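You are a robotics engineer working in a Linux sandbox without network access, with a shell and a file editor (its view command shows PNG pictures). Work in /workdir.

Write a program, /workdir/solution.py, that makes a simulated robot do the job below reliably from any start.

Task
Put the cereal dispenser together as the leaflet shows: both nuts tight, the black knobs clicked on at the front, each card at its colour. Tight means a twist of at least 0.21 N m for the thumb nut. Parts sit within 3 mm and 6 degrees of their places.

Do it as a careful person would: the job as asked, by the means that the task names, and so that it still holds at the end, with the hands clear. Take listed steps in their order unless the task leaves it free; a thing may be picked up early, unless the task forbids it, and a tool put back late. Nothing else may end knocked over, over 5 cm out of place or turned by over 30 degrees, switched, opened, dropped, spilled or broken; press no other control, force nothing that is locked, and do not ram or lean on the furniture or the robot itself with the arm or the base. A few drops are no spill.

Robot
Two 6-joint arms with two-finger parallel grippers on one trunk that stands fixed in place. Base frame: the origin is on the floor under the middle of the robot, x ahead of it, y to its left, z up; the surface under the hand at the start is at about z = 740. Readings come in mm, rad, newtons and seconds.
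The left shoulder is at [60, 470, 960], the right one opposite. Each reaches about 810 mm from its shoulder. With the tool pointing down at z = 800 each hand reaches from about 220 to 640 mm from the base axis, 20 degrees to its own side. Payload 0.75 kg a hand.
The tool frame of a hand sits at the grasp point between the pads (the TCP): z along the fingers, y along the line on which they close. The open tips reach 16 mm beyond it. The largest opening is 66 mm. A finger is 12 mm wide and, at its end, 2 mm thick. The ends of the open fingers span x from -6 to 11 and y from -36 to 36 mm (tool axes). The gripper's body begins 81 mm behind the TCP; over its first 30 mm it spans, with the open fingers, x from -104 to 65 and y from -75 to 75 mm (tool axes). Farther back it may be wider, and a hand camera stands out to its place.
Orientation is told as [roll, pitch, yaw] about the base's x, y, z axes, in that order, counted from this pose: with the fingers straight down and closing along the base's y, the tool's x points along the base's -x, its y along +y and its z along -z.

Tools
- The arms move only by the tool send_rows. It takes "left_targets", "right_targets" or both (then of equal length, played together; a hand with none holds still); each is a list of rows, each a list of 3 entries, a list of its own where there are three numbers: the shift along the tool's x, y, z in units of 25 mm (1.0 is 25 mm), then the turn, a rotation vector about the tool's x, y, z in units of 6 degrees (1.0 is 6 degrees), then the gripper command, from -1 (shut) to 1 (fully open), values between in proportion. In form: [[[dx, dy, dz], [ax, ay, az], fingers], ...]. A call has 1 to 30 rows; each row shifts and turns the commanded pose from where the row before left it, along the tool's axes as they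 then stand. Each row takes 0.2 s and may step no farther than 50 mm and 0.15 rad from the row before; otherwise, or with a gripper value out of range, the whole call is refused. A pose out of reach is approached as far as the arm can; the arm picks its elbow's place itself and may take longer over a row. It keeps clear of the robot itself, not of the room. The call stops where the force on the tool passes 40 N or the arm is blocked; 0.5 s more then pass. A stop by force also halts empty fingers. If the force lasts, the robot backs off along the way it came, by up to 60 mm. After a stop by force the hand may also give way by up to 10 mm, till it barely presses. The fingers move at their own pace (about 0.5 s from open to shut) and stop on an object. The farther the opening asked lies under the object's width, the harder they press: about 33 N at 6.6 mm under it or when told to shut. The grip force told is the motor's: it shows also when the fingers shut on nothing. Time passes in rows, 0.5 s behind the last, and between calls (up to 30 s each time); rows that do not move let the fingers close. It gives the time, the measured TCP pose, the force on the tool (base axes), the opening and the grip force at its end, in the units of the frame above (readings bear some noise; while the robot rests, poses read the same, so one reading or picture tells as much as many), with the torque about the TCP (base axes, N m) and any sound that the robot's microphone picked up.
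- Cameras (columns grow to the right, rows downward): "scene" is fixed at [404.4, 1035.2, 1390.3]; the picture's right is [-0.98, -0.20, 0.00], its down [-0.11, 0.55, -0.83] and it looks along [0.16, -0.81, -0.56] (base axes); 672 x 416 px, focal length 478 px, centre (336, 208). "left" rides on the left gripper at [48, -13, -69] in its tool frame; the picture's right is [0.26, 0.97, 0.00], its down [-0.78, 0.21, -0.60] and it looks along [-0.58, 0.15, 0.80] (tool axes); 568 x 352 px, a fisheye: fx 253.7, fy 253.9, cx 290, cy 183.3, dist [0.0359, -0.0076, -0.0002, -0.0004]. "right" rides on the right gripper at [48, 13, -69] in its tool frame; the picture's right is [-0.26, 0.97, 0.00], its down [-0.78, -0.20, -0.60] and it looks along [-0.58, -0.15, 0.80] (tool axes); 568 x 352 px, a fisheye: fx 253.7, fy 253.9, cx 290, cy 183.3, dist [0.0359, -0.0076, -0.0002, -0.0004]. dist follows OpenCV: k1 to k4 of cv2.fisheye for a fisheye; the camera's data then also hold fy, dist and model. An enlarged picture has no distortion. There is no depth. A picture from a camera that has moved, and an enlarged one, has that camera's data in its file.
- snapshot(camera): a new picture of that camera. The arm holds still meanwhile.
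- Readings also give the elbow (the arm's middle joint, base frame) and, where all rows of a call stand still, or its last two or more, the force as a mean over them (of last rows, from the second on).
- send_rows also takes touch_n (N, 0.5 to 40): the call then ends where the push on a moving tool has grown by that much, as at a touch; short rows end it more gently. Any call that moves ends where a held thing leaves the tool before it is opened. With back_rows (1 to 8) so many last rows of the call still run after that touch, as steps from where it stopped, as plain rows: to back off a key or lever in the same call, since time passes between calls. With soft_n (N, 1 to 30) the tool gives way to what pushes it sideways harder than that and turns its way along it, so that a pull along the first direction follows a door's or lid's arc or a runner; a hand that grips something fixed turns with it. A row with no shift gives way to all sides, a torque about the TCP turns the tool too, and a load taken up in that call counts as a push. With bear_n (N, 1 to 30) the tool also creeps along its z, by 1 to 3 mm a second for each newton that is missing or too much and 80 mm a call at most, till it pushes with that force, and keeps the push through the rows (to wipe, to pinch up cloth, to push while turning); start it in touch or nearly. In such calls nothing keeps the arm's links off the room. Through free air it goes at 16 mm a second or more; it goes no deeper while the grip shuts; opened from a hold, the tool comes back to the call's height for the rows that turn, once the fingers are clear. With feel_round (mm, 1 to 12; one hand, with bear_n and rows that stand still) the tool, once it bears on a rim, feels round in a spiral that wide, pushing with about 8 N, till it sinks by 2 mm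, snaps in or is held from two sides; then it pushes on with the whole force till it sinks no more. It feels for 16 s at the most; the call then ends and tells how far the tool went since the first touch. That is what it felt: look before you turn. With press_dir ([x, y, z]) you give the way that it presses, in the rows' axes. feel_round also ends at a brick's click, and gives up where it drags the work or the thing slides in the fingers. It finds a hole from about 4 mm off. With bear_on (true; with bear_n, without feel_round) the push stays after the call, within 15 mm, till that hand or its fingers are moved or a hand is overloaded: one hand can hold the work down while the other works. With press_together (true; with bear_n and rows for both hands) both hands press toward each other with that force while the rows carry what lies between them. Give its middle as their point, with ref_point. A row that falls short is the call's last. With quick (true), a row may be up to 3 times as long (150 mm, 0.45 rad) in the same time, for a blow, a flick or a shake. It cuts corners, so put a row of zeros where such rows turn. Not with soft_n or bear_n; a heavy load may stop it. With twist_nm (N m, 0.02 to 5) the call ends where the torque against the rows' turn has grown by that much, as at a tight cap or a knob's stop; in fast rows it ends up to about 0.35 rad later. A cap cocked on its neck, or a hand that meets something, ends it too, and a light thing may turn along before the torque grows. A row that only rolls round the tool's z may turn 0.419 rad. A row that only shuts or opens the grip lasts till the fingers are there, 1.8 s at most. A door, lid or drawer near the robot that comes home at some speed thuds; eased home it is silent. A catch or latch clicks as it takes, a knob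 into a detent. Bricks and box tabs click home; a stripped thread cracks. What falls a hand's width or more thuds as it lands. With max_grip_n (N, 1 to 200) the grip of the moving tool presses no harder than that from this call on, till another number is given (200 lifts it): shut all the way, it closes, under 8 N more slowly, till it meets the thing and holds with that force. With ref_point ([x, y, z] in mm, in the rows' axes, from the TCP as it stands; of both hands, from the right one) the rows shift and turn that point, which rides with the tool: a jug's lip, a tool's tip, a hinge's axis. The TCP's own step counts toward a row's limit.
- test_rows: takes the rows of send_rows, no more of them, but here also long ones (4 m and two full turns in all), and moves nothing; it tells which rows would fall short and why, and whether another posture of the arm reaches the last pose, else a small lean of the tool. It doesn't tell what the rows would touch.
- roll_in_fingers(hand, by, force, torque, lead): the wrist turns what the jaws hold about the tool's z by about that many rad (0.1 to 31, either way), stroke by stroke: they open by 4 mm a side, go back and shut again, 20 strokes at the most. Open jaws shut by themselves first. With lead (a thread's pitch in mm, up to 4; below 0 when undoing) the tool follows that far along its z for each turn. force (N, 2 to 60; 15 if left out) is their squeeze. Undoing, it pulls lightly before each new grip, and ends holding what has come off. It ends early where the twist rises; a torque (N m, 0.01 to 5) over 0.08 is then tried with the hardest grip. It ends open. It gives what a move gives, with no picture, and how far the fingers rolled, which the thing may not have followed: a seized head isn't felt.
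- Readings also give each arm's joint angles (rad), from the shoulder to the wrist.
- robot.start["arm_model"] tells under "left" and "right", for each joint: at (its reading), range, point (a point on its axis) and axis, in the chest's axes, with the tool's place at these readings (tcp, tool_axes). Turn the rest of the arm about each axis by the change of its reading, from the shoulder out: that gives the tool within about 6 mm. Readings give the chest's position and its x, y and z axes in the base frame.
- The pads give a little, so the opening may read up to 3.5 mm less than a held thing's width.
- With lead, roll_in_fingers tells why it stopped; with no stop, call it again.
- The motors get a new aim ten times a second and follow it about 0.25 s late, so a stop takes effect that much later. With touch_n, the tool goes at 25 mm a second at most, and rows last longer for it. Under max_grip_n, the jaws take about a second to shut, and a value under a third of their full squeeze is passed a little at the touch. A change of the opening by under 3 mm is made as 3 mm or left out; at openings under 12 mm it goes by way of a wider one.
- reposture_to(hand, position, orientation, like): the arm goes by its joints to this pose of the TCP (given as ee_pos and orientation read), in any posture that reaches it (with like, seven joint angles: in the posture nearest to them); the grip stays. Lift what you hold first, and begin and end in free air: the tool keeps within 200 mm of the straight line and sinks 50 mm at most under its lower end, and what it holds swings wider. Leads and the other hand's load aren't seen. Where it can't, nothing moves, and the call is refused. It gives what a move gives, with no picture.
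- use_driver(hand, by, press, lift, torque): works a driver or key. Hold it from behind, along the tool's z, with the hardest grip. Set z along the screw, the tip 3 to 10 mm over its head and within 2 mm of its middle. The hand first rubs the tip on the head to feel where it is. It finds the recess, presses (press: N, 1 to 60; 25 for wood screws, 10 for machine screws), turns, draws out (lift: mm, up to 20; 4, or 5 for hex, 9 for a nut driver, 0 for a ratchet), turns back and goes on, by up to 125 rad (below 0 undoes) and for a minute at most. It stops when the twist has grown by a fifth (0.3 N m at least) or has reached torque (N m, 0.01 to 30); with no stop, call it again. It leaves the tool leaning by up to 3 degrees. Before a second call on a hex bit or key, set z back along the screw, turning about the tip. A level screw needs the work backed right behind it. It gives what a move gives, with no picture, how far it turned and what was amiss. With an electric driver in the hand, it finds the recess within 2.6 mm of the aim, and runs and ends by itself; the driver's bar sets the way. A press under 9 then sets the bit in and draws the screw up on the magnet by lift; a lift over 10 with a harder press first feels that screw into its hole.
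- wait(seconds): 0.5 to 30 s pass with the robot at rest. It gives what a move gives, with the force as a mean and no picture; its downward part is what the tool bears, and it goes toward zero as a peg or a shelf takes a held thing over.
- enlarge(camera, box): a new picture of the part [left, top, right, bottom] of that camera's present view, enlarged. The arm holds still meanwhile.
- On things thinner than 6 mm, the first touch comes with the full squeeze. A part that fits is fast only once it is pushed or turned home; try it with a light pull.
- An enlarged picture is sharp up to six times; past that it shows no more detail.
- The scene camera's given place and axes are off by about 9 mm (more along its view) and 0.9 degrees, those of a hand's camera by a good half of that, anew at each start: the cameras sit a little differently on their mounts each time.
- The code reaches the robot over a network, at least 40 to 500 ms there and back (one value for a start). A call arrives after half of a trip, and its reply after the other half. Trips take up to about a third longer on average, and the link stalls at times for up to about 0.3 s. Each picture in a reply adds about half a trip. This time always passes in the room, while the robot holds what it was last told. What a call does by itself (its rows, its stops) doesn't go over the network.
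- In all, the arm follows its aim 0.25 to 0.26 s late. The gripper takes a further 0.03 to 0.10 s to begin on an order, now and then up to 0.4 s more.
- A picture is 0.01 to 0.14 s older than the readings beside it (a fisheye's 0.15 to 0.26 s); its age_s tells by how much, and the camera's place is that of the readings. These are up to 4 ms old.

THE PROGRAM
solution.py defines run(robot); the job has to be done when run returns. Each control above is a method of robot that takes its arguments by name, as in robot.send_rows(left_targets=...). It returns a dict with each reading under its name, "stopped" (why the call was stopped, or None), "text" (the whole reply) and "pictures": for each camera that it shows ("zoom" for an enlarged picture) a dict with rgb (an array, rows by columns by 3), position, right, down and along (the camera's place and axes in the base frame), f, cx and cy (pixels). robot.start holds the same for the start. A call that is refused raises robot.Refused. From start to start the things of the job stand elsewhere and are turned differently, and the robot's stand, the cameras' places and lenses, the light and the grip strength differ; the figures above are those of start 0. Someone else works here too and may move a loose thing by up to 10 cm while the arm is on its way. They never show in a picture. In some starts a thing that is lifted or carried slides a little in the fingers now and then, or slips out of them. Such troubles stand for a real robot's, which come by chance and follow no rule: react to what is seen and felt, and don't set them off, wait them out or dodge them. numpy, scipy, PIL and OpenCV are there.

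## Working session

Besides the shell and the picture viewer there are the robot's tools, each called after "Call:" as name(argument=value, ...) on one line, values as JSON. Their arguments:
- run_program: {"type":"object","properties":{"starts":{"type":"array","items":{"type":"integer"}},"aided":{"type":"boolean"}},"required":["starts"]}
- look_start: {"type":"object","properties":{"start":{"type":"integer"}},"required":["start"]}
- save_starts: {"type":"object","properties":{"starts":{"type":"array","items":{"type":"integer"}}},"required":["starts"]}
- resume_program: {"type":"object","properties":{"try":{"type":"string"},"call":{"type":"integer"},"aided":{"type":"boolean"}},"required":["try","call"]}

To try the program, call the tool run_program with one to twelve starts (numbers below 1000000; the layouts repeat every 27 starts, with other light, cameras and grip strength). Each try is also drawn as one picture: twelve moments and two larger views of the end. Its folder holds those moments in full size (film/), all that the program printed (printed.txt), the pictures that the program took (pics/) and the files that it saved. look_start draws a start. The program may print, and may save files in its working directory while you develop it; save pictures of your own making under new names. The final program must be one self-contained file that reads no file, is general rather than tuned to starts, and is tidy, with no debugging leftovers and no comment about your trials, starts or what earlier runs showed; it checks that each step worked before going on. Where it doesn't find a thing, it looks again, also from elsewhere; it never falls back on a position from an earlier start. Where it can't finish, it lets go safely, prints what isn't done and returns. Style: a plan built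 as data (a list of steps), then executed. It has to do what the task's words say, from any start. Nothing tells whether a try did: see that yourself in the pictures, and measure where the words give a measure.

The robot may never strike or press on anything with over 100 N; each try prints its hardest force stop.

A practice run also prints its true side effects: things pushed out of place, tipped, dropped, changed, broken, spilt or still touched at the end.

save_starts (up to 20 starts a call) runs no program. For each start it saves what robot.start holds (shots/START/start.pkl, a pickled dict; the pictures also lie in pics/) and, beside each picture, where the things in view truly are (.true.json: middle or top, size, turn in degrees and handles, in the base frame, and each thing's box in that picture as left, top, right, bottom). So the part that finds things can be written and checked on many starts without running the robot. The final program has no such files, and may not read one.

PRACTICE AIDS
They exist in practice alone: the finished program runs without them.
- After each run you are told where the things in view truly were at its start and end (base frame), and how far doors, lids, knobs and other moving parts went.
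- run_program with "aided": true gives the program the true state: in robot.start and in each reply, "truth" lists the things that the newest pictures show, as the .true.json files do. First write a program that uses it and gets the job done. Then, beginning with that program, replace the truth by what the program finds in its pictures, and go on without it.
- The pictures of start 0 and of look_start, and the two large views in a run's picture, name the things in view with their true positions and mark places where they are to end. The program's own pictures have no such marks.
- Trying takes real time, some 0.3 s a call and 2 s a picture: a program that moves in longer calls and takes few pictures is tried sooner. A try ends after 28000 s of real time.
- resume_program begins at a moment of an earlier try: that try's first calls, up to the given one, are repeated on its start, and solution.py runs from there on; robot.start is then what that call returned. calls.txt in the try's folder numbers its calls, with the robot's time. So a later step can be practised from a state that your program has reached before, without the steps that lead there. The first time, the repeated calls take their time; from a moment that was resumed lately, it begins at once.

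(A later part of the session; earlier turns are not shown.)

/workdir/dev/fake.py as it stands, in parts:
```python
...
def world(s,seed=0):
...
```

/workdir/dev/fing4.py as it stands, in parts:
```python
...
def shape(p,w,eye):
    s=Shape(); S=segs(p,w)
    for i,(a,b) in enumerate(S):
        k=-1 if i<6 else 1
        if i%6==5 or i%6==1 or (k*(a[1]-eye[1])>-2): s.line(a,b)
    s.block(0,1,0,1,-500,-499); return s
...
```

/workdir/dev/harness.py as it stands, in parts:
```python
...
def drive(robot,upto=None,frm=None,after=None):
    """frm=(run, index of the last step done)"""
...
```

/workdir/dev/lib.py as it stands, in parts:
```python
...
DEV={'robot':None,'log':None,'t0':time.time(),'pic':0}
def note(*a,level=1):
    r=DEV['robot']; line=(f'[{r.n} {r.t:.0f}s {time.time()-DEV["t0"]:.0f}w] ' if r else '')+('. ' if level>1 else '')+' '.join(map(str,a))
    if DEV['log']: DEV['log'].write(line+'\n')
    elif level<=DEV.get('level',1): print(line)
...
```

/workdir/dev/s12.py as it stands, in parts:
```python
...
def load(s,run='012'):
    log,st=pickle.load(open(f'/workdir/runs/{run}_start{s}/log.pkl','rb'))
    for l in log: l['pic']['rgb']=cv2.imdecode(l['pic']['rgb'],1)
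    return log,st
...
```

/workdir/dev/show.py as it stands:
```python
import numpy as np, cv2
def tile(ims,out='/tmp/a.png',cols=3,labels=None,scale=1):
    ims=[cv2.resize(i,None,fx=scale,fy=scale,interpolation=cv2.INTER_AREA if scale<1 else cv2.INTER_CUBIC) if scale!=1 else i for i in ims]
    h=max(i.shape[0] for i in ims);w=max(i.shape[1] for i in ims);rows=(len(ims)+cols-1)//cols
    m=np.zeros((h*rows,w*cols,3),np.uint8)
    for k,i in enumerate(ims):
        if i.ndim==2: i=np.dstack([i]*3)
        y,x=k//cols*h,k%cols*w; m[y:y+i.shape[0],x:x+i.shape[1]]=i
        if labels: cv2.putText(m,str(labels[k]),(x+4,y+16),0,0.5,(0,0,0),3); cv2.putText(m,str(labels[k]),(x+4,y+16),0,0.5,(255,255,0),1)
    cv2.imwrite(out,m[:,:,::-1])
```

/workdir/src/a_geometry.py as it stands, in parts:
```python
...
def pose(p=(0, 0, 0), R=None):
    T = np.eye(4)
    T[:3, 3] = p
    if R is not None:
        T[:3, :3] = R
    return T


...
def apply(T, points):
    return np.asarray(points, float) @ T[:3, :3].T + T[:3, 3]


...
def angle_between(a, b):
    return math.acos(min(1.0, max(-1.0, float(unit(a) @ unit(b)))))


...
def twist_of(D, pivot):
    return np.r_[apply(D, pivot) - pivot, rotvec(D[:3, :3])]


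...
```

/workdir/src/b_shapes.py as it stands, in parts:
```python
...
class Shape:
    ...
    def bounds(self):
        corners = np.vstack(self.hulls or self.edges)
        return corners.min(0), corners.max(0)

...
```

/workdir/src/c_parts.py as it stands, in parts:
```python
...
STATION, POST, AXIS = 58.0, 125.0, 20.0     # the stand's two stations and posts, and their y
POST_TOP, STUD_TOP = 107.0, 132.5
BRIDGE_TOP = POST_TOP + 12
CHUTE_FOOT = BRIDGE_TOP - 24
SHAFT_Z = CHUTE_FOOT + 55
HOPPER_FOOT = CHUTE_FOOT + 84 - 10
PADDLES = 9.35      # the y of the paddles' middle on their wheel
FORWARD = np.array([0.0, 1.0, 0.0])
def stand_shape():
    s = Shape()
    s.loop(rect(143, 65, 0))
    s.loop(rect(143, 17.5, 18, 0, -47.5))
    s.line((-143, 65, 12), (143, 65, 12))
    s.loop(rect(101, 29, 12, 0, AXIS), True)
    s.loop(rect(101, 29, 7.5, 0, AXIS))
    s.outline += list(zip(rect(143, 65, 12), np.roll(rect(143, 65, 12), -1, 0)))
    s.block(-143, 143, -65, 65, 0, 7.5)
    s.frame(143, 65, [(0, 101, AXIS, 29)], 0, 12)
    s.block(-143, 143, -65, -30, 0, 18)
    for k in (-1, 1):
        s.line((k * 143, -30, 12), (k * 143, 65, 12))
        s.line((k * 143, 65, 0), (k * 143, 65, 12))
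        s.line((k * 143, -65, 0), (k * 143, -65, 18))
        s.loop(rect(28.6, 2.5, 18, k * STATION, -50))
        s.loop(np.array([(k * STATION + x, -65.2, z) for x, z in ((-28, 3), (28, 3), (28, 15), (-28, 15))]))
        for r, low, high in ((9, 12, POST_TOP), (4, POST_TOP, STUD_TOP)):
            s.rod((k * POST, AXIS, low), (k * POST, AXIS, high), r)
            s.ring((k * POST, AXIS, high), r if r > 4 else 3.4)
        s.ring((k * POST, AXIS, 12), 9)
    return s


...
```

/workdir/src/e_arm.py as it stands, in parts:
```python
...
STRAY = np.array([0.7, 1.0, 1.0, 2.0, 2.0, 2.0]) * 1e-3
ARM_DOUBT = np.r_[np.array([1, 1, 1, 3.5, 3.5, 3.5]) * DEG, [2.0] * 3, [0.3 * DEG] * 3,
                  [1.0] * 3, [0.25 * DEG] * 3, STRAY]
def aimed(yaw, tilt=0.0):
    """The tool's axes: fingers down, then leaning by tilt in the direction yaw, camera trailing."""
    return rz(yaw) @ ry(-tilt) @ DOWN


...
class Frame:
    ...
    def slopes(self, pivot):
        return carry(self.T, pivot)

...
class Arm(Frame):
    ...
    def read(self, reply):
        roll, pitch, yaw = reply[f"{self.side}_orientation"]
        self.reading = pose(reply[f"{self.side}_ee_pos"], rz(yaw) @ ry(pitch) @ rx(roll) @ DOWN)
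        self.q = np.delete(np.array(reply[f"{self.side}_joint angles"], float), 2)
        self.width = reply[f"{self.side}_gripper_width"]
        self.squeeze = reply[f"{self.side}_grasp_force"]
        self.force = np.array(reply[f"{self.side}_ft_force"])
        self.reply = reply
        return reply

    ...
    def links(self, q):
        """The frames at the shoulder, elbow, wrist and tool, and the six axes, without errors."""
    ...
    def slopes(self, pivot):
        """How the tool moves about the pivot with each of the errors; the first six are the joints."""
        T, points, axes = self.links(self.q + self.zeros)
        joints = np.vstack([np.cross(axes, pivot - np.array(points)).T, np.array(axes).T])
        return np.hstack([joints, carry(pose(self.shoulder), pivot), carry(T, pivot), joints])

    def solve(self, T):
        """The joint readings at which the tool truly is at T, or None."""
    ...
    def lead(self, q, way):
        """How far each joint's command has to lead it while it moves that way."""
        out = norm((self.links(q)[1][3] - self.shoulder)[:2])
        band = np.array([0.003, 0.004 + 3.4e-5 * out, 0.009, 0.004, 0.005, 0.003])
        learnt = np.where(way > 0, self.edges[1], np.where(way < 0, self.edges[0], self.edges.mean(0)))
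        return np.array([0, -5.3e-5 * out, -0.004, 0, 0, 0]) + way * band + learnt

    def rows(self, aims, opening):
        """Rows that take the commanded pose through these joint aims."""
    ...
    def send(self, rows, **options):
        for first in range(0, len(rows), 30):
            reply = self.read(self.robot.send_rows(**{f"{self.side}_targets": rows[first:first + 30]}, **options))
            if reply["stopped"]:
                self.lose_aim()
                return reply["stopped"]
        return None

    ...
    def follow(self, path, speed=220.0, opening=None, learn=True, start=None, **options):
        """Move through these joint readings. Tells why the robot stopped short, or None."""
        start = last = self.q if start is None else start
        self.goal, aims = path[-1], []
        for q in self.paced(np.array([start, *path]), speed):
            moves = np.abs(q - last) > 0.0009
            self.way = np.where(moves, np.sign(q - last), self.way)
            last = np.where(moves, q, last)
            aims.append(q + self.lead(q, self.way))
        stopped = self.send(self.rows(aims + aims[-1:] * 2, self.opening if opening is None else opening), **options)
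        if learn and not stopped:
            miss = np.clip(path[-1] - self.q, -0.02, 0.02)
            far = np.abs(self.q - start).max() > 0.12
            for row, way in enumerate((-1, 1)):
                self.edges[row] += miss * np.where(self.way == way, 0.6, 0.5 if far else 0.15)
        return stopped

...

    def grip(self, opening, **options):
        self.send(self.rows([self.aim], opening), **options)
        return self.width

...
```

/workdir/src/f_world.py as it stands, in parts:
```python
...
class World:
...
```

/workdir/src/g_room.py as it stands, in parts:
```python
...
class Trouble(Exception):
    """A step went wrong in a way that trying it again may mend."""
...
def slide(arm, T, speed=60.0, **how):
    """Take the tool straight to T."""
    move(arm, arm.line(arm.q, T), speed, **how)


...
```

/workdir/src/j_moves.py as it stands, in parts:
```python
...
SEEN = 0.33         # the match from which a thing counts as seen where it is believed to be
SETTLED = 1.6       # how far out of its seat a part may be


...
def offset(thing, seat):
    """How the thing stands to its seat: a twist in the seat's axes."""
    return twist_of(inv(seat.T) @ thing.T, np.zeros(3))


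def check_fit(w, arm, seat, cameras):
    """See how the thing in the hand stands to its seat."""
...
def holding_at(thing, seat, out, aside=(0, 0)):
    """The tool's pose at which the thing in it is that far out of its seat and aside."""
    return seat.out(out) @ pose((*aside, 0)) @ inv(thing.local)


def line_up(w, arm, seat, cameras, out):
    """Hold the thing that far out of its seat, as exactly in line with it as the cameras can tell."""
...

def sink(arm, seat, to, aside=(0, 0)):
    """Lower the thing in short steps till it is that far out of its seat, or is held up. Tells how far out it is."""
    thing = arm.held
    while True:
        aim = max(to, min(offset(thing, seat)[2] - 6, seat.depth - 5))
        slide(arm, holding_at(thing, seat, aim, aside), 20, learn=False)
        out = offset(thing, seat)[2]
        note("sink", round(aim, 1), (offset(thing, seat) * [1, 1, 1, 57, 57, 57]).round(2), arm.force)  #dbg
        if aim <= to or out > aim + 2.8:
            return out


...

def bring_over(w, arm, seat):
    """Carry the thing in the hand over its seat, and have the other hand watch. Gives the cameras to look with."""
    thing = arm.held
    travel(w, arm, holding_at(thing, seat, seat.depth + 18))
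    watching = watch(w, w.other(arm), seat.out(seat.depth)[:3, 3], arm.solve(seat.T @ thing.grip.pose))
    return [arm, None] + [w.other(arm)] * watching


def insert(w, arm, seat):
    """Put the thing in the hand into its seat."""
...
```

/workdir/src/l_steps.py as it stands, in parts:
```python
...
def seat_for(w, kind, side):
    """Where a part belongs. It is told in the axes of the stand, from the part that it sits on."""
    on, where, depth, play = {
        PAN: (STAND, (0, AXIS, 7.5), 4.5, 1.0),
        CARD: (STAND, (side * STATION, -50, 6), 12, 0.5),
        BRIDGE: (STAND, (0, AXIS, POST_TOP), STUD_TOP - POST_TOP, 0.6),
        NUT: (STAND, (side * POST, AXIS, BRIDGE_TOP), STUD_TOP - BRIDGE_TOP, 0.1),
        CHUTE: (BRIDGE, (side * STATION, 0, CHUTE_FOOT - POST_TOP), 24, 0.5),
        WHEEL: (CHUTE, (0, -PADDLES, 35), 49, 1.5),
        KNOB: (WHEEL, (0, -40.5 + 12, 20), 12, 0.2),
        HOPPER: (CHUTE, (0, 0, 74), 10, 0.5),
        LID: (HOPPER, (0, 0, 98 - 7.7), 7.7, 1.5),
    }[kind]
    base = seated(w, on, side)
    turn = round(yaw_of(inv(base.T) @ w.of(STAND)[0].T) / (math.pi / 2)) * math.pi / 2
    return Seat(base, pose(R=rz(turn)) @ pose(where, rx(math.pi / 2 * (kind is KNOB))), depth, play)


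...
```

```bash
cd /workdir; sed -E 's/^\[[0-9]+ [0-9]+s [0-9]+w\] //; s/ +/ /g; s/\[ /[/g' runs/016_start43/log.txt | head -112 | cut -c1-120
```

```text
arrived [0.0 0.0 0.0 0.0 0.0 0.0] [0.0 0.0 0.0] aim-q [2.2 -4.3 17.7 -2.9 -21.2 4.4] [-14.9 -23.3 -5.3]
wait [0.0 2.0 -2.0 0.0 0.0 0.0] [0.1 0.1 -0.3] aim-q [2.2 -6.3 19.7 -2.9 -21.2 4.4] [-14.2 -21.6 -4.3]
wait [0.0 2.0 -2.0 0.0 0.0 0.0] [0.1 0.1 -0.3] aim-q [2.2 -6.3 19.7 -2.9 -21.2 4.4] [-13.7 -21.6 -3.2]
wait [0.0 2.0 -2.0 0.0 0.0 0.0] [0.1 0.1 -0.3] aim-q [2.2 -6.3 19.7 -2.9 -21.2 4.4] [-13.5 -20.5 -4.3]
zero1 [0.0 2.0 -2.0 0.0 0.0 0.0] [0.1 0.1 -0.3] aim-q [2.2 -6.3 19.7 -2.9 -21.2 4.4] [-14.3 -21. -4.3]
zero1 [0.0 2.0 -2.0 0.0 0.0 0.0] [0.1 0.1 -0.2] aim-q [2.2 -6.3 19.7 -2.9 -21.2 4.4] [-14.3 -20.6 -3.5]
zero1 [0.0 2.0 -2.0 0.0 0.0 0.0] [0.1 0.1 -0.2] aim-q [2.2 -6.3 19.7 -2.9 -21.2 4.4] [-13.2 -21.4 -3.6]
zero1 [0.0 2.0 -2.0 0.0 0.0 0.0] [0.1 0.1 -0.2] aim-q [2.2 -6.3 19.7 -2.9 -21.2 4.4] [-13.5 -21.1 -4.5]
zero1 [0.0 2.0 -2.0 0.0 0.0 0.0] [0.1 0.1 -0.2] aim-q [2.2 -6.3 19.7 -2.9 -21.2 4.4] [-13.9 -20.8 -3.8]
zero1 [0.0 2.0 -2.0 0.0 0.0 0.0] [0.1 0.1 -0.2] aim-q [2.2 -6.3 19.7 -2.9 -21.2 4.4] [-13.5 -20.7 -4. ]
zero1 [0.0 2.0 -2.0 0.0 0.0 0.0] [0.1 0.1 -0.2] aim-q [2.2 -6.3 19.7 -2.9 -21.2 4.4] [-13.3 -20.3 -4. ]
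zero1 [0.0 2.0 -2.0 0.0 0.0 0.0] [0.1 0.1 -0.2] aim-q [2.2 -6.3 19.7 -2.9 -21.2 4.4] [-13.9 -21.1 -3.4]
zero10 [0.0 2.0 -2.0 0.0 0.0 0.0] [0.1 0.1 -0.2] aim-q [2.2 -6.3 19.7 -2.9 -21.2 4.4] [-13.2 -21. -4.2]
zero10 [0.0 2.0 -2.0 0.0 0.0 0.0] [0.1 0.1 -0.2] aim-q [2.2 -6.3 19.7 -2.9 -21.2 4.4] [-13.6 -20.1 -3.1]
zero10 [0.0 2.0 -2.0 0.0 0.0 0.0] [0.1 0.1 -0.2] aim-q [2.2 -6.3 19.7 -2.9 -21.2 4.4] [-13.8 -21.2 -4.2]
zero10 [0.0 2.0 -2.0 0.0 0.0 0.0] [0.1 0.1 -0.2] aim-q [2.2 -6.3 19.7 -2.9 -21.2 4.4] [-13.7 -21.5 -3.6]
tiny [0.0 2.0 -2.0 0.0 0.0 0.0] [0.1 0.1 -0.2] aim-q [2.2 -6.3 19.7 -2.9 -21.2 4.4] [-13.4 -21.7 -3.5]
tiny [0.0 2.0 -2.0 0.0 0.0 0.0] [0.1 0.1 -0.2] aim-q [2.2 -6.3 19.7 -2.9 -21.2 4.4] [-13.2 -20.9 -3.1]
tiny [0.0 2.0 -2.0 0.0 0.0 0.0] [0.1 0.1 -0.2] aim-q [2.2 -6.3 19.7 -2.9 -21.2 4.4] [-12.9 -20.8 -3.4]
tiny [0.0 2.0 -2.0 0.0 0.0 0.0] [0.1 0.1 -0.2] aim-q [2.2 -6.3 19.7 -2.9 -21.2 4.4] [-14. -20.4 -4.2]
tiny [0.0 2.0 -2.0 0.0 0.0 0.0] [0.1 0.1 -0.2] aim-q [2.2 -6.3 19.7 -2.9 -21.2 4.4] [-13.2 -20.4 -4.2]
tiny [0.0 2.0 -2.0 0.0 0.0 0.0] [0.1 0.1 -0.2] aim-q [2.2 -6.3 19.7 -2.9 -21.2 4.4] [-12.7 -20.7 -4.1]
tiny [0.0 2.0 -2.0 0.0 0.0 0.0] [0.1 0.1 -0.2] aim-q [2.2 -6.3 19.7 -2.9 -21.2 4.4] [-13.2 -20.2 -3.9]
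tiny [0.0 2.0 -2.0 0.0 0.0 0.0] [0.1 0.1 -0.2] aim-q [2.2 -6.3 19.7 -2.9 -21.2 4.4] [-13.3 -20.7 -2.3]
j1 +1 [2.0 2.0 -2.0 0.0 -4.0 2.0] [0.6 0.9 -0.1] aim-q [2.2 -6.3 19.7 -2.9 -17.2 2.4] [1.1 1.9 3.6]
j1 +1 [4.0 2.0 -2.0 0.0 -6.0 0.0] [-0.4 1.6 0.0] aim-q [2.2 -6.3 19.7 -2.9 -15.2 4.4] [-13.5 -21.7 -4.9]
j1 +1 [5.0 2.0 -2.0 0.0 -4.0 0.0] [-1.4 2.6 -0.1] aim-q [3.2 -6.3 19.7 -2.9 -17.2 4.4] [-1. -3.4 1.9]
j1 +1 [9.0 2.0 -2.0 0.0 -4.0 0.0] [-3.3 4.0 0.0] aim-q [1.2 -6.3 19.7 -2.9 -17.2 4.4] [-11.5 -18.8 -3.9]
j1 +1 [11.0 2.0 -2.0 0.0 -4.0 2.0] [-3.9 4.6 0.0] aim-q [1.2 -6.3 19.7 -2.9 -17.2 2.4] [-2.9 -3.8 1. ]
j1 +1 [11.0 2.0 0.0 0.0 -7.0 2.0] [-4.0 5.3 -0.9] aim-q [3.2 -6.3 17.7 -2.9 -14.2 2.4] [5.2 8.8 5.2]
j1 +1 [14.0 2.0 0.0 0.0 -7.0 2.0] [-5.3 5.7 -0.7] aim-q [2.2 -6.3 17.7 -2.9 -14.2 2.4] [-2.2 -4.1 0.8]
j1 +1 [16.0 2.0 0.0 0.0 -7.0 2.0] [-6.1 6.5 -0.7] aim-q [2.2 -6.3 17.7 -2.9 -14.2 2.4] [-4. -7.4 -0.2]
j1 +1 [18.0 2.0 0.0 0.0 -6.0 2.0] [-7.6 7.3 -0.7] aim-q [2.2 -6.3 17.7 -2.9 -15.2 2.4] [-6.1 -10.8 -1.4]
wait [18.0 2.0 0.0 0.0 -6.0 2.0] [-7.6 7.3 -0.7] aim-q [2.2 -6.3 17.7 -2.9 -15.2 2.4] [-5.9 -11. -1.5]
j1 -1 [18.0 2.0 0.0 0.0 -6.0 2.0] [-7.6 7.3 -0.7] aim-q [0.2 -6.3 17.7 -2.9 -15.2 2.4] [-11.9 -17.6 -3.1]
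j1 -1 [18.0 2.0 0.0 0.0 -6.0 0.0] [-7.5 7.3 -0.7] aim-q [-1.8 -6.3 17.7 -2.9 -15.2 4.4] [1.8 4.5 3.2]
j1 -1 [18.0 2.0 0.0 0.0 -6.0 2.0] [-7.1 7.0 -0.8] aim-q [-3.8 -6.3 17.7 -2.9 -15.2 2.4] [-2.9 -5.4 1. ]
j1 -1 [16.0 2.0 7.0 0.0 -11.0 0.0] [-6.6 6.1 -3.0] aim-q [-3.8 -6.3 10.7 -2.9 -10.2 4.4] [-1.3 -0.9 1.6]
j1 -1 [12.0 2.0 5.0 0.0 -11.0 2.0] [-5.1 5.4 -2.7] aim-q [-1.8 -6.3 12.7 -2.9 -10.2 2.4] [1.8 4.3 3.9]
j1 -1 [11.0 3.0 11.0 0.0 -16.0 2.0] [-3.7 4.4 -4.5] aim-q [-2.8 -7.3 6.7 -2.9 -5.2 2.4] [7.9 13. 4.3]
j1 -1 [9.0 2.0 12.0 0.0 -18.0 2.0] [-3.3 4.0 -4.7] aim-q [-2.8 -6.3 5.7 -2.9 -3.2 2.4] [-4.4 -5.4 -1. ]
j1 -1 [7.0 2.0 12.0 0.0 -18.0 2.0] [-2.2 3.0 -4.6] aim-q [-2.8 -6.3 5.7 -2.9 -3.2 2.4] [-7.6 -11.1 -2.7]
j1 -1 [4.0 2.0 12.0 0.0 -18.0 2.0] [-1.0 2.2 -4.7] aim-q [-1.8 -6.3 5.7 -2.9 -3.2 2.4] [-7.9 -11.7 -2.5]
wait [4.0 2.0 12.0 0.0 -18.0 2.0] [-1.0 2.2 -4.7] aim-q [-1.8 -6.3 5.7 -2.9 -3.2 2.4] [-7.7 -11.5 -2.7]
j3 +1 [4.0 3.0 12.0 0.0 -18.0 2.0] [-1.0 2.3 -4.8] aim-q [-1.8 -7.3 9.7 -2.9 -3.2 2.4] [-1.7 -1.4 0.1]
j3 +1 [4.0 3.0 16.0 0.0 -16.0 2.0] [-1.4 1.5 -6.2] aim-q [-1.8 -7.3 9.7 -2.9 -5.2 2.4] [8.2 13.1 5.3]
j3 +1 [4.0 3.0 30.0 0.0 -25.0 2.0] [-1.9 1.0 -11.1] aim-q [-1.8 -7.3 -0.3 -2.9 3.8 2.4] [9.2 14.1 3. ]
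j3 +1 [4.0 3.0 32.0 0.0 -19.0 2.0] [-2.8 -0.2 -11.4] aim-q [-1.8 -7.3 1.7 -2.9 -2.2 2.4] [-5.9 -8.7 -2. ]
j3 +1 [4.0 3.0 40.0 0.0 -25.0 2.0] [-3.2 -0.9 -15.1] aim-q [-1.8 -7.3 -2.3 -2.9 3.8 2.4] [9.9 17.3 4.2]
j3 +1 [4.0 3.0 42.0 0.0 -21.0 5.0] [-3.7 -1.4 -15.4] aim-q [-1.8 -7.3 -0.3 -2.9 -0.2 -0.6] [9.8 15.4 4.9]
j3 +1 [4.0 5.0 47.0 0.0 -25.0 5.0] [-4.1 -2.2 -18.0] aim-q [-1.8 -9.3 -1.3 -2.9 3.8 -0.6] [10. 17.1 4.9]
j3 +1 [4.0 5.0 54.0 0.0 -25.0 3.0] [-4.8 -3.1 -20.3] aim-q [-1.8 -9.3 -4.3 -2.9 3.8 1.4] [10.6 17.4 4.1]
j3 +1 [4.0 5.0 58.0 0.0 -25.0 2.0] [-5.3 -3.8 -21.3] aim-q [-1.8 -9.3 -4.3 -2.9 3.8 2.4] [-3.9 -6.4 -2.6]
wait [4.0 5.0 58.0 0.0 -23.0 2.0] [-5.4 -3.8 -21.3] aim-q [-1.8 -9.3 -4.3 -2.9 1.8 2.4] [-4.3 -5.7 -3. ]
j3 -1 [4.0 3.0 44.0 0.0 -12.0 -2.0] [-4.8 -3.6 -16.4] aim-q [-1.8 -7.3 5.7 -2.9 -9.2 6.4] [-14.6 -19. -4.8]
j3 -1 [4.0 3.0 44.0 0.0 -12.0 2.0] [-4.5 -3.8 -16.3] aim-q [-1.8 -7.3 1.7 -2.9 -9.2 2.4] [-9.3 -14.5 -3. ]
j3 -1 [4.0 3.0 37.0 -2.0 -11.0 2.0] [-3.2 -2.8 -13.7] aim-q [-1.8 -7.3 4.7 -0.9 -10.2 2.4] [-7.5 -11.7 -3.3]
j3 -1 [4.0 3.0 33.0 0.0 -12.0 2.0] [-3.3 -2.1 -12.6] aim-q [-1.8 -7.3 4.7 -2.9 -9.2 2.4] [-12.6 -19.5 -5.4]
j3 -1 [4.0 2.0 18.0 0.0 -4.0 0.0] [-2.4 -1.1 -6.8] aim-q [-1.8 -6.3 15.7 -2.9 -17.2 4.4] [-14.6 -20.8 -4.3]
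j3 -1 [4.0 2.0 16.0 0.0 -4.0 0.0] [-2.3 -0.9 -6.2] aim-q [-1.8 -6.3 13.7 -2.9 -17.2 4.4] [-15.2 -22.5 -4.7]
j3 -1 [4.0 3.0 12.0 0.0 -14.0 0.0] [-1.2 1.3 -5.5] aim-q [-1.8 -7.3 13.7 -2.9 -7.2 4.4] [7.7 11.9 3.7]
j3 -1 [4.0 3.0 14.0 2.0 -14.0 0.0] [-1.3 1.4 -5.5] aim-q [-1.8 -7.3 7.7 -4.9 -7.2 4.4] [-2.9 -5. -1.1]
j3 -1 [4.0 2.0 7.0 2.0 -7.0 0.0] [-1.2 1.2 -3.4] aim-q [-1.8 -6.3 10.7 -4.9 -14.2 4.4] [-14.8 -22.5 -6.5]
wait [4.0 2.0 7.0 2.0 -7.0 0.0] [-1.2 1.2 -3.3] aim-q [-1.8 -6.3 10.7 -4.9 -14.2 4.4] [-15.8 -22.1 -5.7]
j2 +1 [2.0 3.0 7.0 2.0 -14.0 0.0] [-0.3 2.0 -3.0] aim-q [0.2 0.7 10.7 -4.9 -7.2 4.4] [3.4 7.4 5.1]
j2 +1 [2.0 9.0 11.0 -2.0 -16.0 7.0] [0.0 1.1 -7.8] aim-q [0.2 2.7 6.7 -0.9 -5.2 -2.6] [-6.5 -10.3 -0.9]
j2 +1 [2.0 12.0 12.0 -3.0 -19.0 7.0] [0.6 1.6 -9.8] aim-q [0.2 7.7 5.7 0.1 -2.2 -2.6] [3.5 6.2 5.5]
j2 +1 [2.0 26.0 5.0 -2.0 -12.0 3.0] [-0.1 1.2 -17.4] aim-q [0.2 1.7 12.7 -0.9 -9.2 1.4] [0.9 2.6 4.4]
j2 +1 [4.0 28.0 16.0 0.0 -23.0 3.0] [-0.7 1.7 -20.6] aim-q [-1.8 7.7 1.7 -2.9 1.8 1.4] [4.4 7.1 5.3]
j2 +1 [4.0 37.0 16.0 -3.0 -23.0 3.0] [-0.7 1.0 -25.9] aim-q [-1.8 6.7 1.7 0.1 1.8 1.4] [-1.5 -2.3 3. ]
j2 +1 [4.0 45.0 18.0 -2.0 -19.0 2.0] [-1.5 -0.1 -32.1] aim-q [-1.8 6.7 -0.3 -0.9 -2.2 2.4] [-10.6 -16.7 -2.1]
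j2 +1 [4.0 58.0 14.0 -2.0 -16.0 2.0] [-1.7 -0.7 -38.7] aim-q [-1.8 1.7 3.7 -0.9 -5.2 2.4] [-15.2 -24.1 -3.8]
j2 +1 [4.0 61.0 30.0 -3.0 -32.0 3.0] [-2.0 -0.8 -45.3] aim-q [-1.8 6.7 -12.3 0.1 10.8 1.4] [7.6 10.3 4.8]
wait [4.0 61.0 26.0 -3.0 -23.0 5.0] [-2.4 -1.7 -43.8] aim-q [-1.8 6.7 -8.3 0.1 1.8 -0.6] [-15.2 -24.5 -3.3]
j2 -1 [4.0 61.0 21.0 -3.0 -19.0 5.0] [-2.1 -1.7 -43.0] aim-q [-1.8 -1.3 -3.3 0.1 -2.2 -0.6] [-6.3 -8.1 -0.9]
j2 -1 [2.0 61.0 11.0 -2.0 -14.0 0.0] [-1.5 -0.4 -39.3] aim-q [0.2 -9.3 6.7 -0.9 -7.2 4.4] [-1.4 -0.6 1.5]
j2 -1 [2.0 61.0 11.0 0.0 -11.0 -2.0] [-1.3 -1.9 -39.2] aim-q [0.2 -17.3 6.7 -2.9 -10.2 6.4] [-12.3 -18. -5.4]
j2 -1 [2.0 61.0 12.0 -2.0 -16.0 0.0] [-1.0 -1.2 -39.9] aim-q [0.2 -25.3 5.7 -0.9 -5.2 4.4] [-3.6 -6.4 -3.7]
j2 -1 [2.0 59.0 19.0 -2.0 -21.0 0.0] [-0.8 -1.5 -41.2] aim-q [0.2 -31.3 -1.3 -0.9 -0.2 4.4] [16.8 28. 1.2]
j2 -1 [0.0 52.0 16.0 -2.0 -23.0 -2.0] [-0.2 -0.4 -36.0] aim-q [2.2 -32.3 1.7 -0.9 1.8 6.4] [17.4 27.5 1.2]
j2 -1 [0.0 47.0 7.0 0.0 -9.0 0.0] [-0.3 -1.2 -30.2] aim-q [2.2 -35.3 10.7 -2.9 -12.2 4.4] [-6.5 -9.1 -6.1]
j2 -1 [0.0 37.0 18.0 -2.0 -21.0 -2.0] [0.1 -0.2 -26.4] aim-q [2.2 -33.3 -0.3 -0.9 -0.2 6.4] [17. 26.3 3.2]
j2 -1 [0.0 33.0 12.0 0.0 -12.0 -2.0] [0.0 -1.0 -23.0] aim-q [2.2 -37.3 5.7 -2.9 -9.2 6.4] [11.7 20. 0.2]
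wait [0.0 30.0 12.0 0.0 -18.0 -2.0] [0.5 -0.1 -21.4] aim-q [2.2 -34.3 5.7 -2.9 -3.2 6.4] [17.5 27.8 2. ]
j5 +1 [0.0 30.0 12.0 0.0 -18.0 -2.0] [0.5 -0.1 -21.4] aim-q [2.2 -34.3 5.7 -2.9 -0.2 6.4] [16.7 26.9 3. ]
j5 +1 [0.0 28.0 18.0 0.0 -19.0 -2.0] [0.3 -0.3 -21.4] aim-q [2.2 -32.3 -0.3 -2.9 3.8 6.4] [17.6 26. 3. ]
j5 +1 [0.0 26.0 16.0 -2.0 -7.0 2.0] [-0.6 -2.0 -19.7] aim-q [2.2 -30.3 1.7 -0.9 -5.2 2.4] [7.1 8.6 -1.4]
j5 +1 [0.0 26.0 21.0 -3.0 -11.0 3.0] [-0.6 -2.2 -21.9] aim-q [2.2 -30.3 -3.3 0.1 1.8 1.4] [18.2 26.5 2.4]
j5 +1 [0.0 24.0 25.0 -3.0 -6.0 5.0] [-1.5 -3.8 -22.2] aim-q [2.2 -28.3 -7.3 0.1 -0.2 -0.6] [-1.5 -3.8 -6.2]
j5 +1 [0.0 24.0 25.0 -3.0 -6.0 5.0] [-1.5 -3.9 -22.2] aim-q [2.2 -28.3 -7.3 0.1 2.8 -0.6] [-1.9 -4.2 -7. ]
j5 +1 [0.0 24.0 23.0 -3.0 -6.0 3.0] [-1.4 -3.9 -22.1] aim-q [2.2 -28.3 -5.3 0.1 5.8 1.4] [7. 10.3 -2.9]
j5 +1 [0.0 24.0 14.0 -3.0 7.0 3.0] [-1.6 -4.5 -19.0] aim-q [2.2 -28.3 3.7 0.1 -4.2 1.4] [-6.6 -11.2 -6.5]
j5 +1 [0.0 24.0 14.0 -3.0 7.0 3.0] [-1.6 -4.4 -19.0] aim-q [2.2 -28.3 3.7 0.1 -1.2 1.4] [4.8 6.4 -1.8]
wait [0.0 24.0 14.0 -3.0 7.0 3.0] [-1.6 -4.4 -19.0] aim-q [2.2 -28.3 3.7 0.1 -1.2 1.4] [5.5 6.5 -1.4]
j5 -1 [0.0 24.0 14.0 -3.0 7.0 3.0] [-1.6 -4.4 -19.0] aim-q [2.2 -28.3 3.7 0.1 -4.2 1.4] [5. 6.1 -2.5]
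j5 -1 [0.0 24.0 14.0 -3.0 7.0 3.0] [-1.6 -4.4 -19.0] aim-q [2.2 -28.3 3.7 0.1 -7.2 1.4] [5.1 5.9 -2.4]
j5 -1 [0.0 24.0 9.0 -3.0 5.0 3.0] [-1.0 -3.1 -17.6] aim-q [2.2 -28.3 8.7 0.1 -8.2 1.4] [13.3 18.6 1.4]
j5 -1 [0.0 24.0 11.0 -3.0 3.0 3.0] [-1.0 -3.1 -17.6] aim-q [2.2 -28.3 6.7 0.1 -9.2 1.4] [0.5 0.9 -2.7]
j5 -1 [0.0 24.0 7.0 -3.0 -2.0 3.0] [-0.2 -1.9 -16.5] aim-q [2.2 -28.3 10.7 0.1 -7.2 1.4] [14.2 22.7 3.4]
j5 -1 [0.0 24.0 7.0 -3.0 -2.0 5.0] [-0.2 -1.9 -16.7] aim-q [2.2 -28.3 10.7 0.1 -10.2 -0.6] [14.8 23.3 2.8]
j5 -1 [0.0 24.0 9.0 -3.0 -2.0 5.0] [-0.2 -1.9 -16.7] aim-q [2.2 -28.3 8.7 0.1 -13.2 -0.6] [-2.3 -2.1 -2.8]
j5 -1 [0.0 24.0 16.0 -3.0 -18.0 3.0] [0.5 -0.8 -18.8] aim-q [2.2 -28.3 1.7 0.1 -0.2 1.4] [9.9 15.5 -0.3]
j5 -1 [0.0 24.0 16.0 -3.0 -18.0 3.0] [0.5 -0.8 -18.8] aim-q [2.2 -28.3 1.7 0.1 -3.2 1.4] [5.7 8. -0.3]
wait [0.0 24.0 16.0 -3.0 -18.0 3.0] [0.5 -0.8 -18.8] aim-q [2.2 -28.3 1.7 0.1 -3.2 1.4] [6.2 8.7 -1.4]
time: 141.4
left_ee_pos: [298.9, 471.9, 1050.4]
left_orientation: [-0.014, -0.016, 0.002]
left_ft_force: [9.2, -0.8, 4.9]
left_mean force: [9.4, -0.78, 4.97]
left_torque: [0.04, 0.26, 0.01]
left_gripper_width: 66.1
left_grasp_force: 0.1
```

```bash
cd /workdir; cat > dev/q1.py <<'E'
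from lib import *
class R: pass
D=[];Pp=[]
for s in range(40):
    r=R(); r.start=pickle.load(open(f'/workdir/shots/{s}/start.pkl','rb')); w=World(r)
    for a in w.arms:
        q=a.solve(a.reading)
        if q is None: print('none',s); continue
        D.append(1000*(q-a.q)); Pp.append(a.links(a.q)[0][:3,3]-a.reading[:3,3])
        if s<3: print(a.side,a.q/DEG,1000*(q-a.q),r.start['chest position'] if 'chest position' in r.start else '', r.start[a.side+'_ee_pos'],r.start[a.side+'_orientation'])
D=np.array(D);Pp=np.array(Pp)
for k in (0,1): print(D[k::2].mean(0),D[k::2].std(0),np.abs(D[k::2]).max(0),Pp[k::2].mean(0),Pp[k::2].std(0))
print([k for k in r.start])
E
cd dev; python3 q1.py
```

```text
left [50.19  7.39 83.19  0.   90.13 50.08] [ 0.06 -0.31  1.74 -0.38 -2.44  2.03] [-0.1, 0.1, 959.8] [313.1, 166.4, 1046.7] [0.009, 0.007, 0.0]
right [61.71 25.32 73.68  0.   81.7  61.59] [ 0.5  -1.43  1.45 -0.36 -1.24  0.53] [-0.1, 0.1, 959.8] [285.4, -50.9, 959.3] [-0.01, 0.005, 0.002]
left [52.43 19.48 70.07  0.   91.39 52.31] [-0.11 -0.09 -1.42 -0.8   0.9   1.81] [-0.0, 0.0, 960.1] [336.4, 111.1, 1026.1] [0.013, 0.009, 0.0]
right [40.39  6.59 86.92  0.   87.32 40.28] [ 1.05  1.02 -1.5  -1.04 -1.24  1.06] [-0.0, 0.0, 960.1] [357.5, -216.6, 1033.2] [-0.009, 0.009, 0.002]
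left [ 61.59  26.18  49.9    0.11 104.62  61.48] [ 0.1   0.65  0.24 -1.04 -0.29  2.29] [-0.0, -0.0, 959.8] [285.6, 52.4, 1075.0] [0.011, 0.007, 0.0]
right [30.42 -1.38 88.18  0.11 94.02 30.31] [ 1.11 -2.74  2.16 -1.23 -2.68  3.14] [-0.0, -0.0, 959.8] [360.5, -292.9, 1078.7] [-0.005, 0.01, 0.0]
[ 0.32 -0.49  0.73 -0.49 -0.93  1.04] [0.62 0.96 1.49 0.86 1.34 0.98] [1.54 2.41 5.25 2.12 3.48 3.06] [ 0.01  0.05 -0.02] [0.3  0.21 0.38]
[ 0.34 -0.27  0.43 -0.59 -0.98  0.84] [0.75 1.1  1.02 0.8  0.76 1.04] [1.77 2.74 2.26 2.06 2.68 3.14] [-0.07 -0.06  0.01] [0.23 0.27 0.32]
['stopped', 'text', 'time', 'left_ee_pos', 'left_orientation', 'left_ft_force', 'left_torque', 'left_gripper_width', 'left_grasp_force', 'left_joint angles', 'left_elbow', 'right_ee_pos', 'right_orientation', 'right_ft_force', 'right_torque', 'right_gripper_width', 'right_grasp_force', 'right_joint angles', 'right_elbow', 'chest position', 'chest axes', 'pictures', 'arm_model']
```

```bash
cd /workdir; ls runs/019_start43/*.jpg | head -44 | xargs -n1 basename | tr '\n' ' '; python3 - <<'E'
import cv2,numpy as np
a=cv2.imread('/workdir/runs/019_start43/v0185_stand.jpg'); print(a.shape)
cv2.imwrite('/tmp/a.png',cv2.resize(a[:, :1350],None,fx=1.4,fy=1.4,interpolation=cv2.INTER_CUBIC))
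E
```

```text
v0144_pan.jpg v0152_pan.jpg v0157_stand.jpg v0161_stand.jpg v0172_stand.jpg v0177_pan.jpg v0181_card.jpg v0185_stand.jpg v0188_rack.jpg v0197_card.jpg v0202_stand.jpg v0217_stand.jpg v0230_stand.jpg v0244_stand.jpg v0247_stand.jpg v0260_stand.jpg v0273_stand.jpg v0291_stand.jpg v0294_stand.jpg v0308_stand.jpg v0322_stand.jpg v0336_stand.jpg v0350_stand.jpg v0357_stand.jpg v0361_card.jpg v0363_rack.jpg v0372_card.jpg v0376_stand.jpg v0379_stand.jpg v0393_stand.jpg v0406_stand.jpg v0420_stand.jpg v0433_stand.jpg v0445_stand.jpg v0452_stand.jpg v0456_card.jpg v0459_bridge.jpg v0468_bridge.jpg v0474_stand.jpg v0478_stand.jpg v0496_stand.jpg v0500_stand.jpg v0510_stand.jpg v0515_bridge.jpg (568, 2016, 3)
```

View /tmp/a.png

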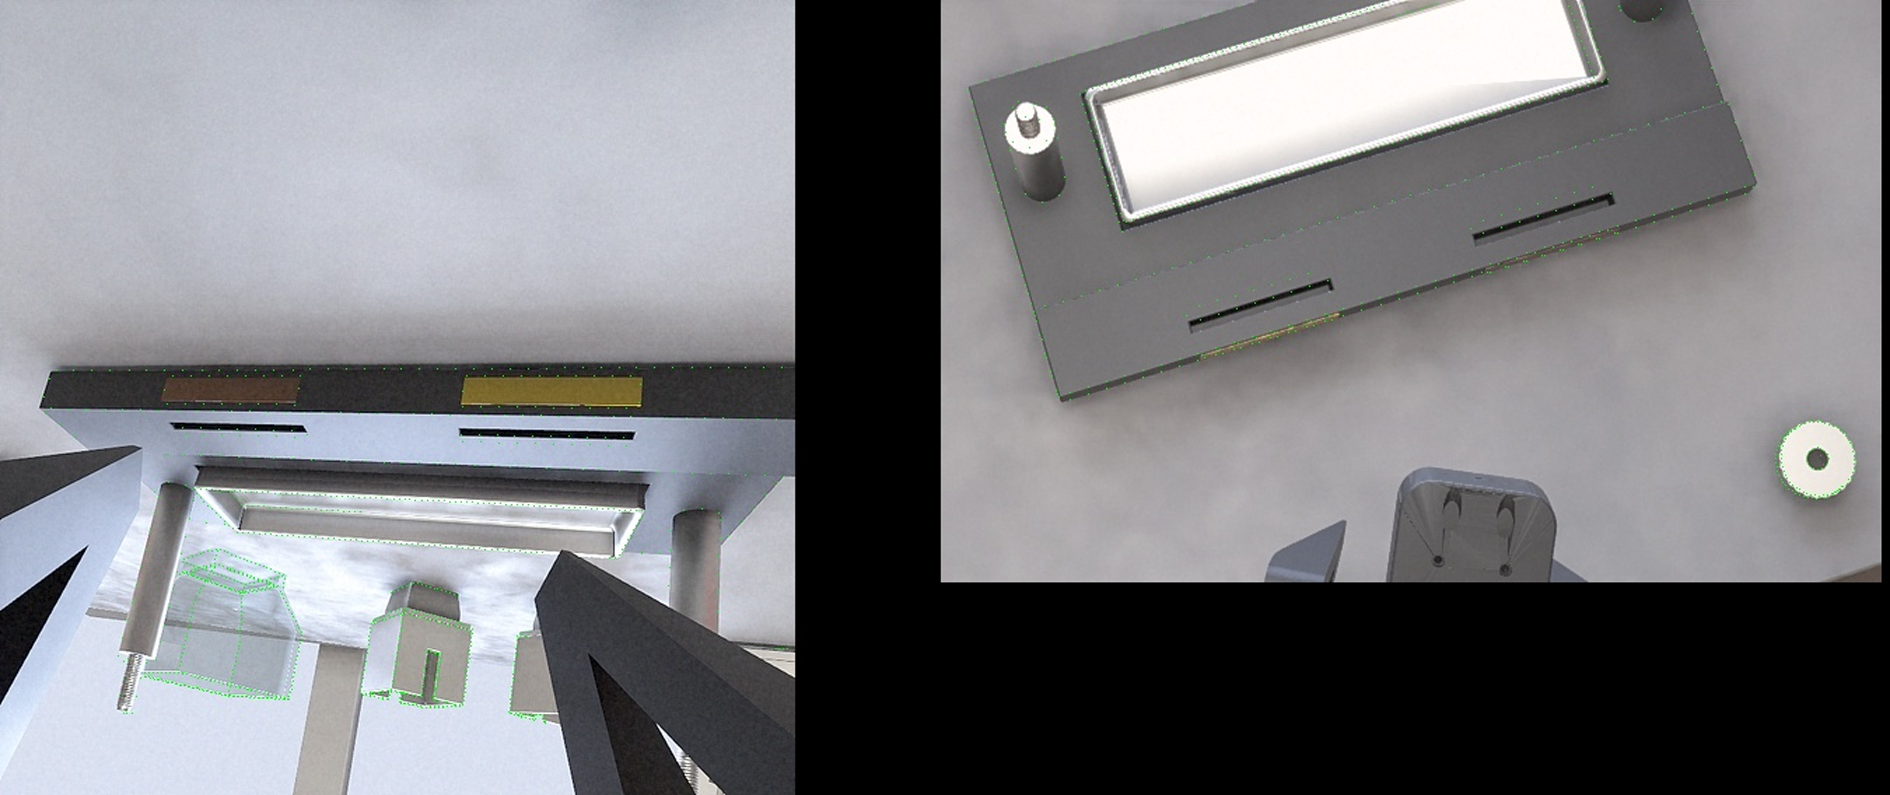

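```bash
cd /workdir; python3 - <<'E'
import re
def sub(f,a,b,n=1):
    s=open(f).read(); assert a in s,(f,a); open(f,'w').write(s.replace(a,b) if n==0 else s.replace(a,b,n))
c='src/c_parts.py'
sub(c,'POST_TOP, STUD_TOP = 107.0, 132.5','POST_TOP, STUD_TOP, SLOT = 105.0, 132.8, -53.7')
sub(c,'''SHAFT_Z = CHUTE_FOOT + 55
HOPPER_FOOT = CHUTE_FOOT + 84 - 10
''','')
sub(c,'18, k * STATION, -50))','18, k * STATION, SLOT))')
l='src/l_steps.py'
sub(l,'(side * STATION, -50, 6), 12, 0.5','(side * STATION, SLOT, 8), 10, 0.5')
sub(l,'(0, 0, 74), 10, 0.5','(0, 0, 76), 8, 0.5')
e='src/e_arm.py'
sub(e,'''        self.q = np.delete(np.array(reply[f"{self.side}_joint angles"], float), 2)
''','''        coarse = np.delete(np.array(reply[f"{self.side}_joint angles"], float), 2)
        T, points, axes = self.links(coarse)
        J = np.cross(axes, T[:3, 3] - np.array(points))
        self.q = coarse + J @ np.linalg.solve(J.T @ J + 170 ** 2 * np.eye(3), (self.reading - T)[:3, 3])
''')
sub(e,'''ARM_DOUBT = ''','''SCATTER = np.array([0.9, 0.0, 4.5, 1.5, 2.5, 1.5]) * 1e-3     # of the joints about their aims
SHOULDER = np.eye(6)[1]
ARM_DOUBT = ''')
sub(e,'''np.where(self.way == way, 0.6, 0.5 if far else 0.15)''','''np.where(self.way == way, 0.5, 0.45 if far else 0.2)''')
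sub(e,'''    def grip(self, opening, **options):''','''    def jog(self, steps, learn=True):
        """Turn some joints by these steps in one row, while friction holds the others."""
        self.goal, self.way = self.q + steps, np.sign(steps)
        stopped = self.send(self.rows([self.goal + self.lead(self.goal, self.way)] * 3, self.opening))
        if learn and not stopped:
            self.edges += np.clip(self.goal - self.q, -0.01, 0.01) * np.where(self.way == [[1], [-1]], 0.15, 0.35)
        return stopped

    def lower(self, by, learn=False):
        """Lower the hand by its shoulder joint alone, which keeps it on a known arc."""
        return self.jog(SHOULDER * by / norm((self.T[:3, 3] - self.shoulder)[:2]), learn)

    def poise(self, T, point, radius, tolerance=0.45, tries=6):
        """Trim the joints till lowering by a few mm would take the point (tool axes) to where it is at T."""
        weights = np.array([1, 1, 1, 30, 30, radius])
        choices = [np.array(c) for c in itertools.product((0, 1), (1,), *[(0, 1)] * 4)]
        for left in range(tries, -1, -1):
            pivot = apply(self.T, point)
            J, miss = weights[:, None] * self.slopes(pivot)[:, :6], weights * twist_of(T @ inv(self.T), pivot)
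            options = [np.linalg.lstsq(J * c, miss, rcond=1e-9)[0] * c for c in choices]
            misses = norm(options @ J.T - miss, axis=1)
            steps = options[np.argmin(np.hypot(misses, 0.4 * norm(choices * SCATTER * norm(J[:2], axis=0), axis=1)))]
            steps = options[0] if misses[0] < tolerance or not left else steps
            height = -steps[1] * J[2, 1]
            steps[1] = 0 if 2 < height < 8 else (height - 4.5) / -J[2, 1]
            note("poise", round(misses[0], 2), round(height, 1), (1000 * steps).round(), level=2)  #dbg
            if not left or not steps.any() or self.jog(steps):
                return misses[0]

    def grip(self, opening, **options):''')
j='src/j_moves.py'
s=open(j).read()
a=s.index('def sink('); b=s.index('def bring_over(')
s=s[:a]+'''def sink(arm, seat, aside):
    """Lower the thing onto its seat, and on into it if it enters. Tells how far out of its seat it ends."""
    thing, entered = arm.held, seat.depth - min(3.5, 0.65 * seat.depth)
    for _ in range(2):
        arm.lower(offset(thing, seat)[2] - entered + 2.5)
        note("lowered", (offset(thing, seat) * [1, 1, 1, 57, 57, 57]).round(2), arm.force)  #dbg
        if offset(thing, seat)[2] < entered:
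            break
    else:
        return offset(thing, seat)[2]
    aside, held_up = offset(thing, seat)[:2] / 2, 0
    while held_up < 2:
        before = offset(thing, seat)[2]
        aim = max(-3, before - 7)
        slide(arm, holding_at(thing, seat, aim - 2 * held_up, aside), 25, learn=False)
        note("sink", round(aim, 1), (offset(thing, seat) * [1, 1, 1, 57, 57, 57]).round(2), arm.force)  #dbg
        if offset(thing, seat)[2] < 0.5:
            break
        held_up = held_up + 1 if offset(thing, seat)[2] > before - 1.5 else 0
    return offset(thing, seat)[2]


def is_seated(thing, seat):
    miss = offset(thing, seat)
    return miss[2] < min(3.0, 0.5 * seat.depth) and norm(miss[:2]) < 3.5 and angle_between(thing.T[:3, 2], seat.T[:3, 2]) < 3 * DEG


def spots(count, spacing=0.6):
    """Points that spread evenly and ever farther round the origin."""
    return [spacing * math.sqrt(k) * np.array([math.cos(2.4 * k), math.sin(2.4 * k)]) for k in range(count)]


def poise(arm, seat, spot):
    thing = arm.held
    miss = arm.poise(holding_at(thing, seat, seat.depth, spot), thing.local[:3, 3],
                     thing.kind.shape.bounds[1][:2].max() if thing.kind.period else 5)
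    note("poised", spot, round(miss, 1), (offset(thing, seat) * [1, 1, 1, 57, 57, 57]).round(2))  #dbg


def peck(w, arm, seat, cameras):
    """Bring the thing down on spots ever farther round its seat, till it goes in."""
    thing = arm.held
    for k, spot in enumerate(spots(18)):
        if k % 3 == 0:
            line_up(w, arm, seat, cameras, seat.depth + 5)
        poise(arm, seat, spot)
        if sink(arm, seat, spot) < min(5, 0.7 * seat.depth):
            check_fit(w, arm, seat, cameras)
            if is_seated(thing, seat):
                return
        out = offset(thing, seat)[2]
        if out < seat.depth - 6:
            slide(arm, holding_at(thing, seat, seat.depth + 5, offset(thing, seat)[:2]), 25, learn=False)
        else:
            arm.lower(out - seat.depth - 5, learn=True)
    raise Trouble(f"the {thing.kind.name} didn't go into its place")


'''+s[b:]
s=s.replace("SETTLED = 1.6       # how far out of its seat a part may be\n","")
open(j,'w').write(s)
E
grep -n "SHAFT_Z\|HOPPER_FOOT" src/*.py; touch dev/KEEP
cat > solution.py <<'E'
import sys
sys.path.insert(0,'/workdir/dev')
from harness import *
def run(robot):
    drive(robot,7,(15,1))
E
grep -E '^(126|141|97|167) ' runs/015_start39/calls.txt runs/015_start52/calls.txt runs/015_start60/calls.txt | head -20
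```

```text
runs/015_start39/calls.txt:97 191.1 s send_rows
runs/015_start39/calls.txt:126 250.4 s enlarge
runs/015_start39/calls.txt:141 286.4 s snapshot
runs/015_start39/calls.txt:167 313.1 s send_rows
runs/015_start52/calls.txt:97 160.0 s enlarge
runs/015_start52/calls.txt:126 193.3 s send_rows
runs/015_start52/calls.txt:141 202.6 s send_rows
runs/015_start60/calls.txt:97 166.1 s enlarge
runs/015_start60/calls.txt:126 206.1 s send_rows
runs/015_start60/calls.txt:141 228.2 s send_rows
runs/015_start60/calls.txt:167 266.6 s enlarge
```

```bash
cd /workdir; cat > solution.py <<'E'
import sys
sys.path.insert(0,'/workdir/dev')
from harness import *
def run(robot):
    drive(robot,7)
E
cd dev; python3 - <<'E'
from fake import *
w=world(3); a=w.right
a.q=a.solve(pose((450,-125,880),aimed(0.3)))
a.jog=lambda steps,learn=True:(setattr(a,'q',a.q+steps+np.sign(steps)**2*np.random.normal(size=6)*SCATTER),None)[1]
lib.DEV['level']=2
print(a.poise(pose((452,-123,876),aimed(0.31)),np.array([0,0,30.]),100))
E
```

```text
. poise 3.73 4.0 [  0.   0.   0.   1. -16. -10.]
. poise 0.99 4.1 [ 0.  0.  0.  0.  4. -2.]
. poise 1.04 4.1 [ 0.  0.  0.  0. -5. -1.]
. poise 0.29 4.1 [0. 0. 0. 0. 0. 0.]
0.2905842814981983
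```

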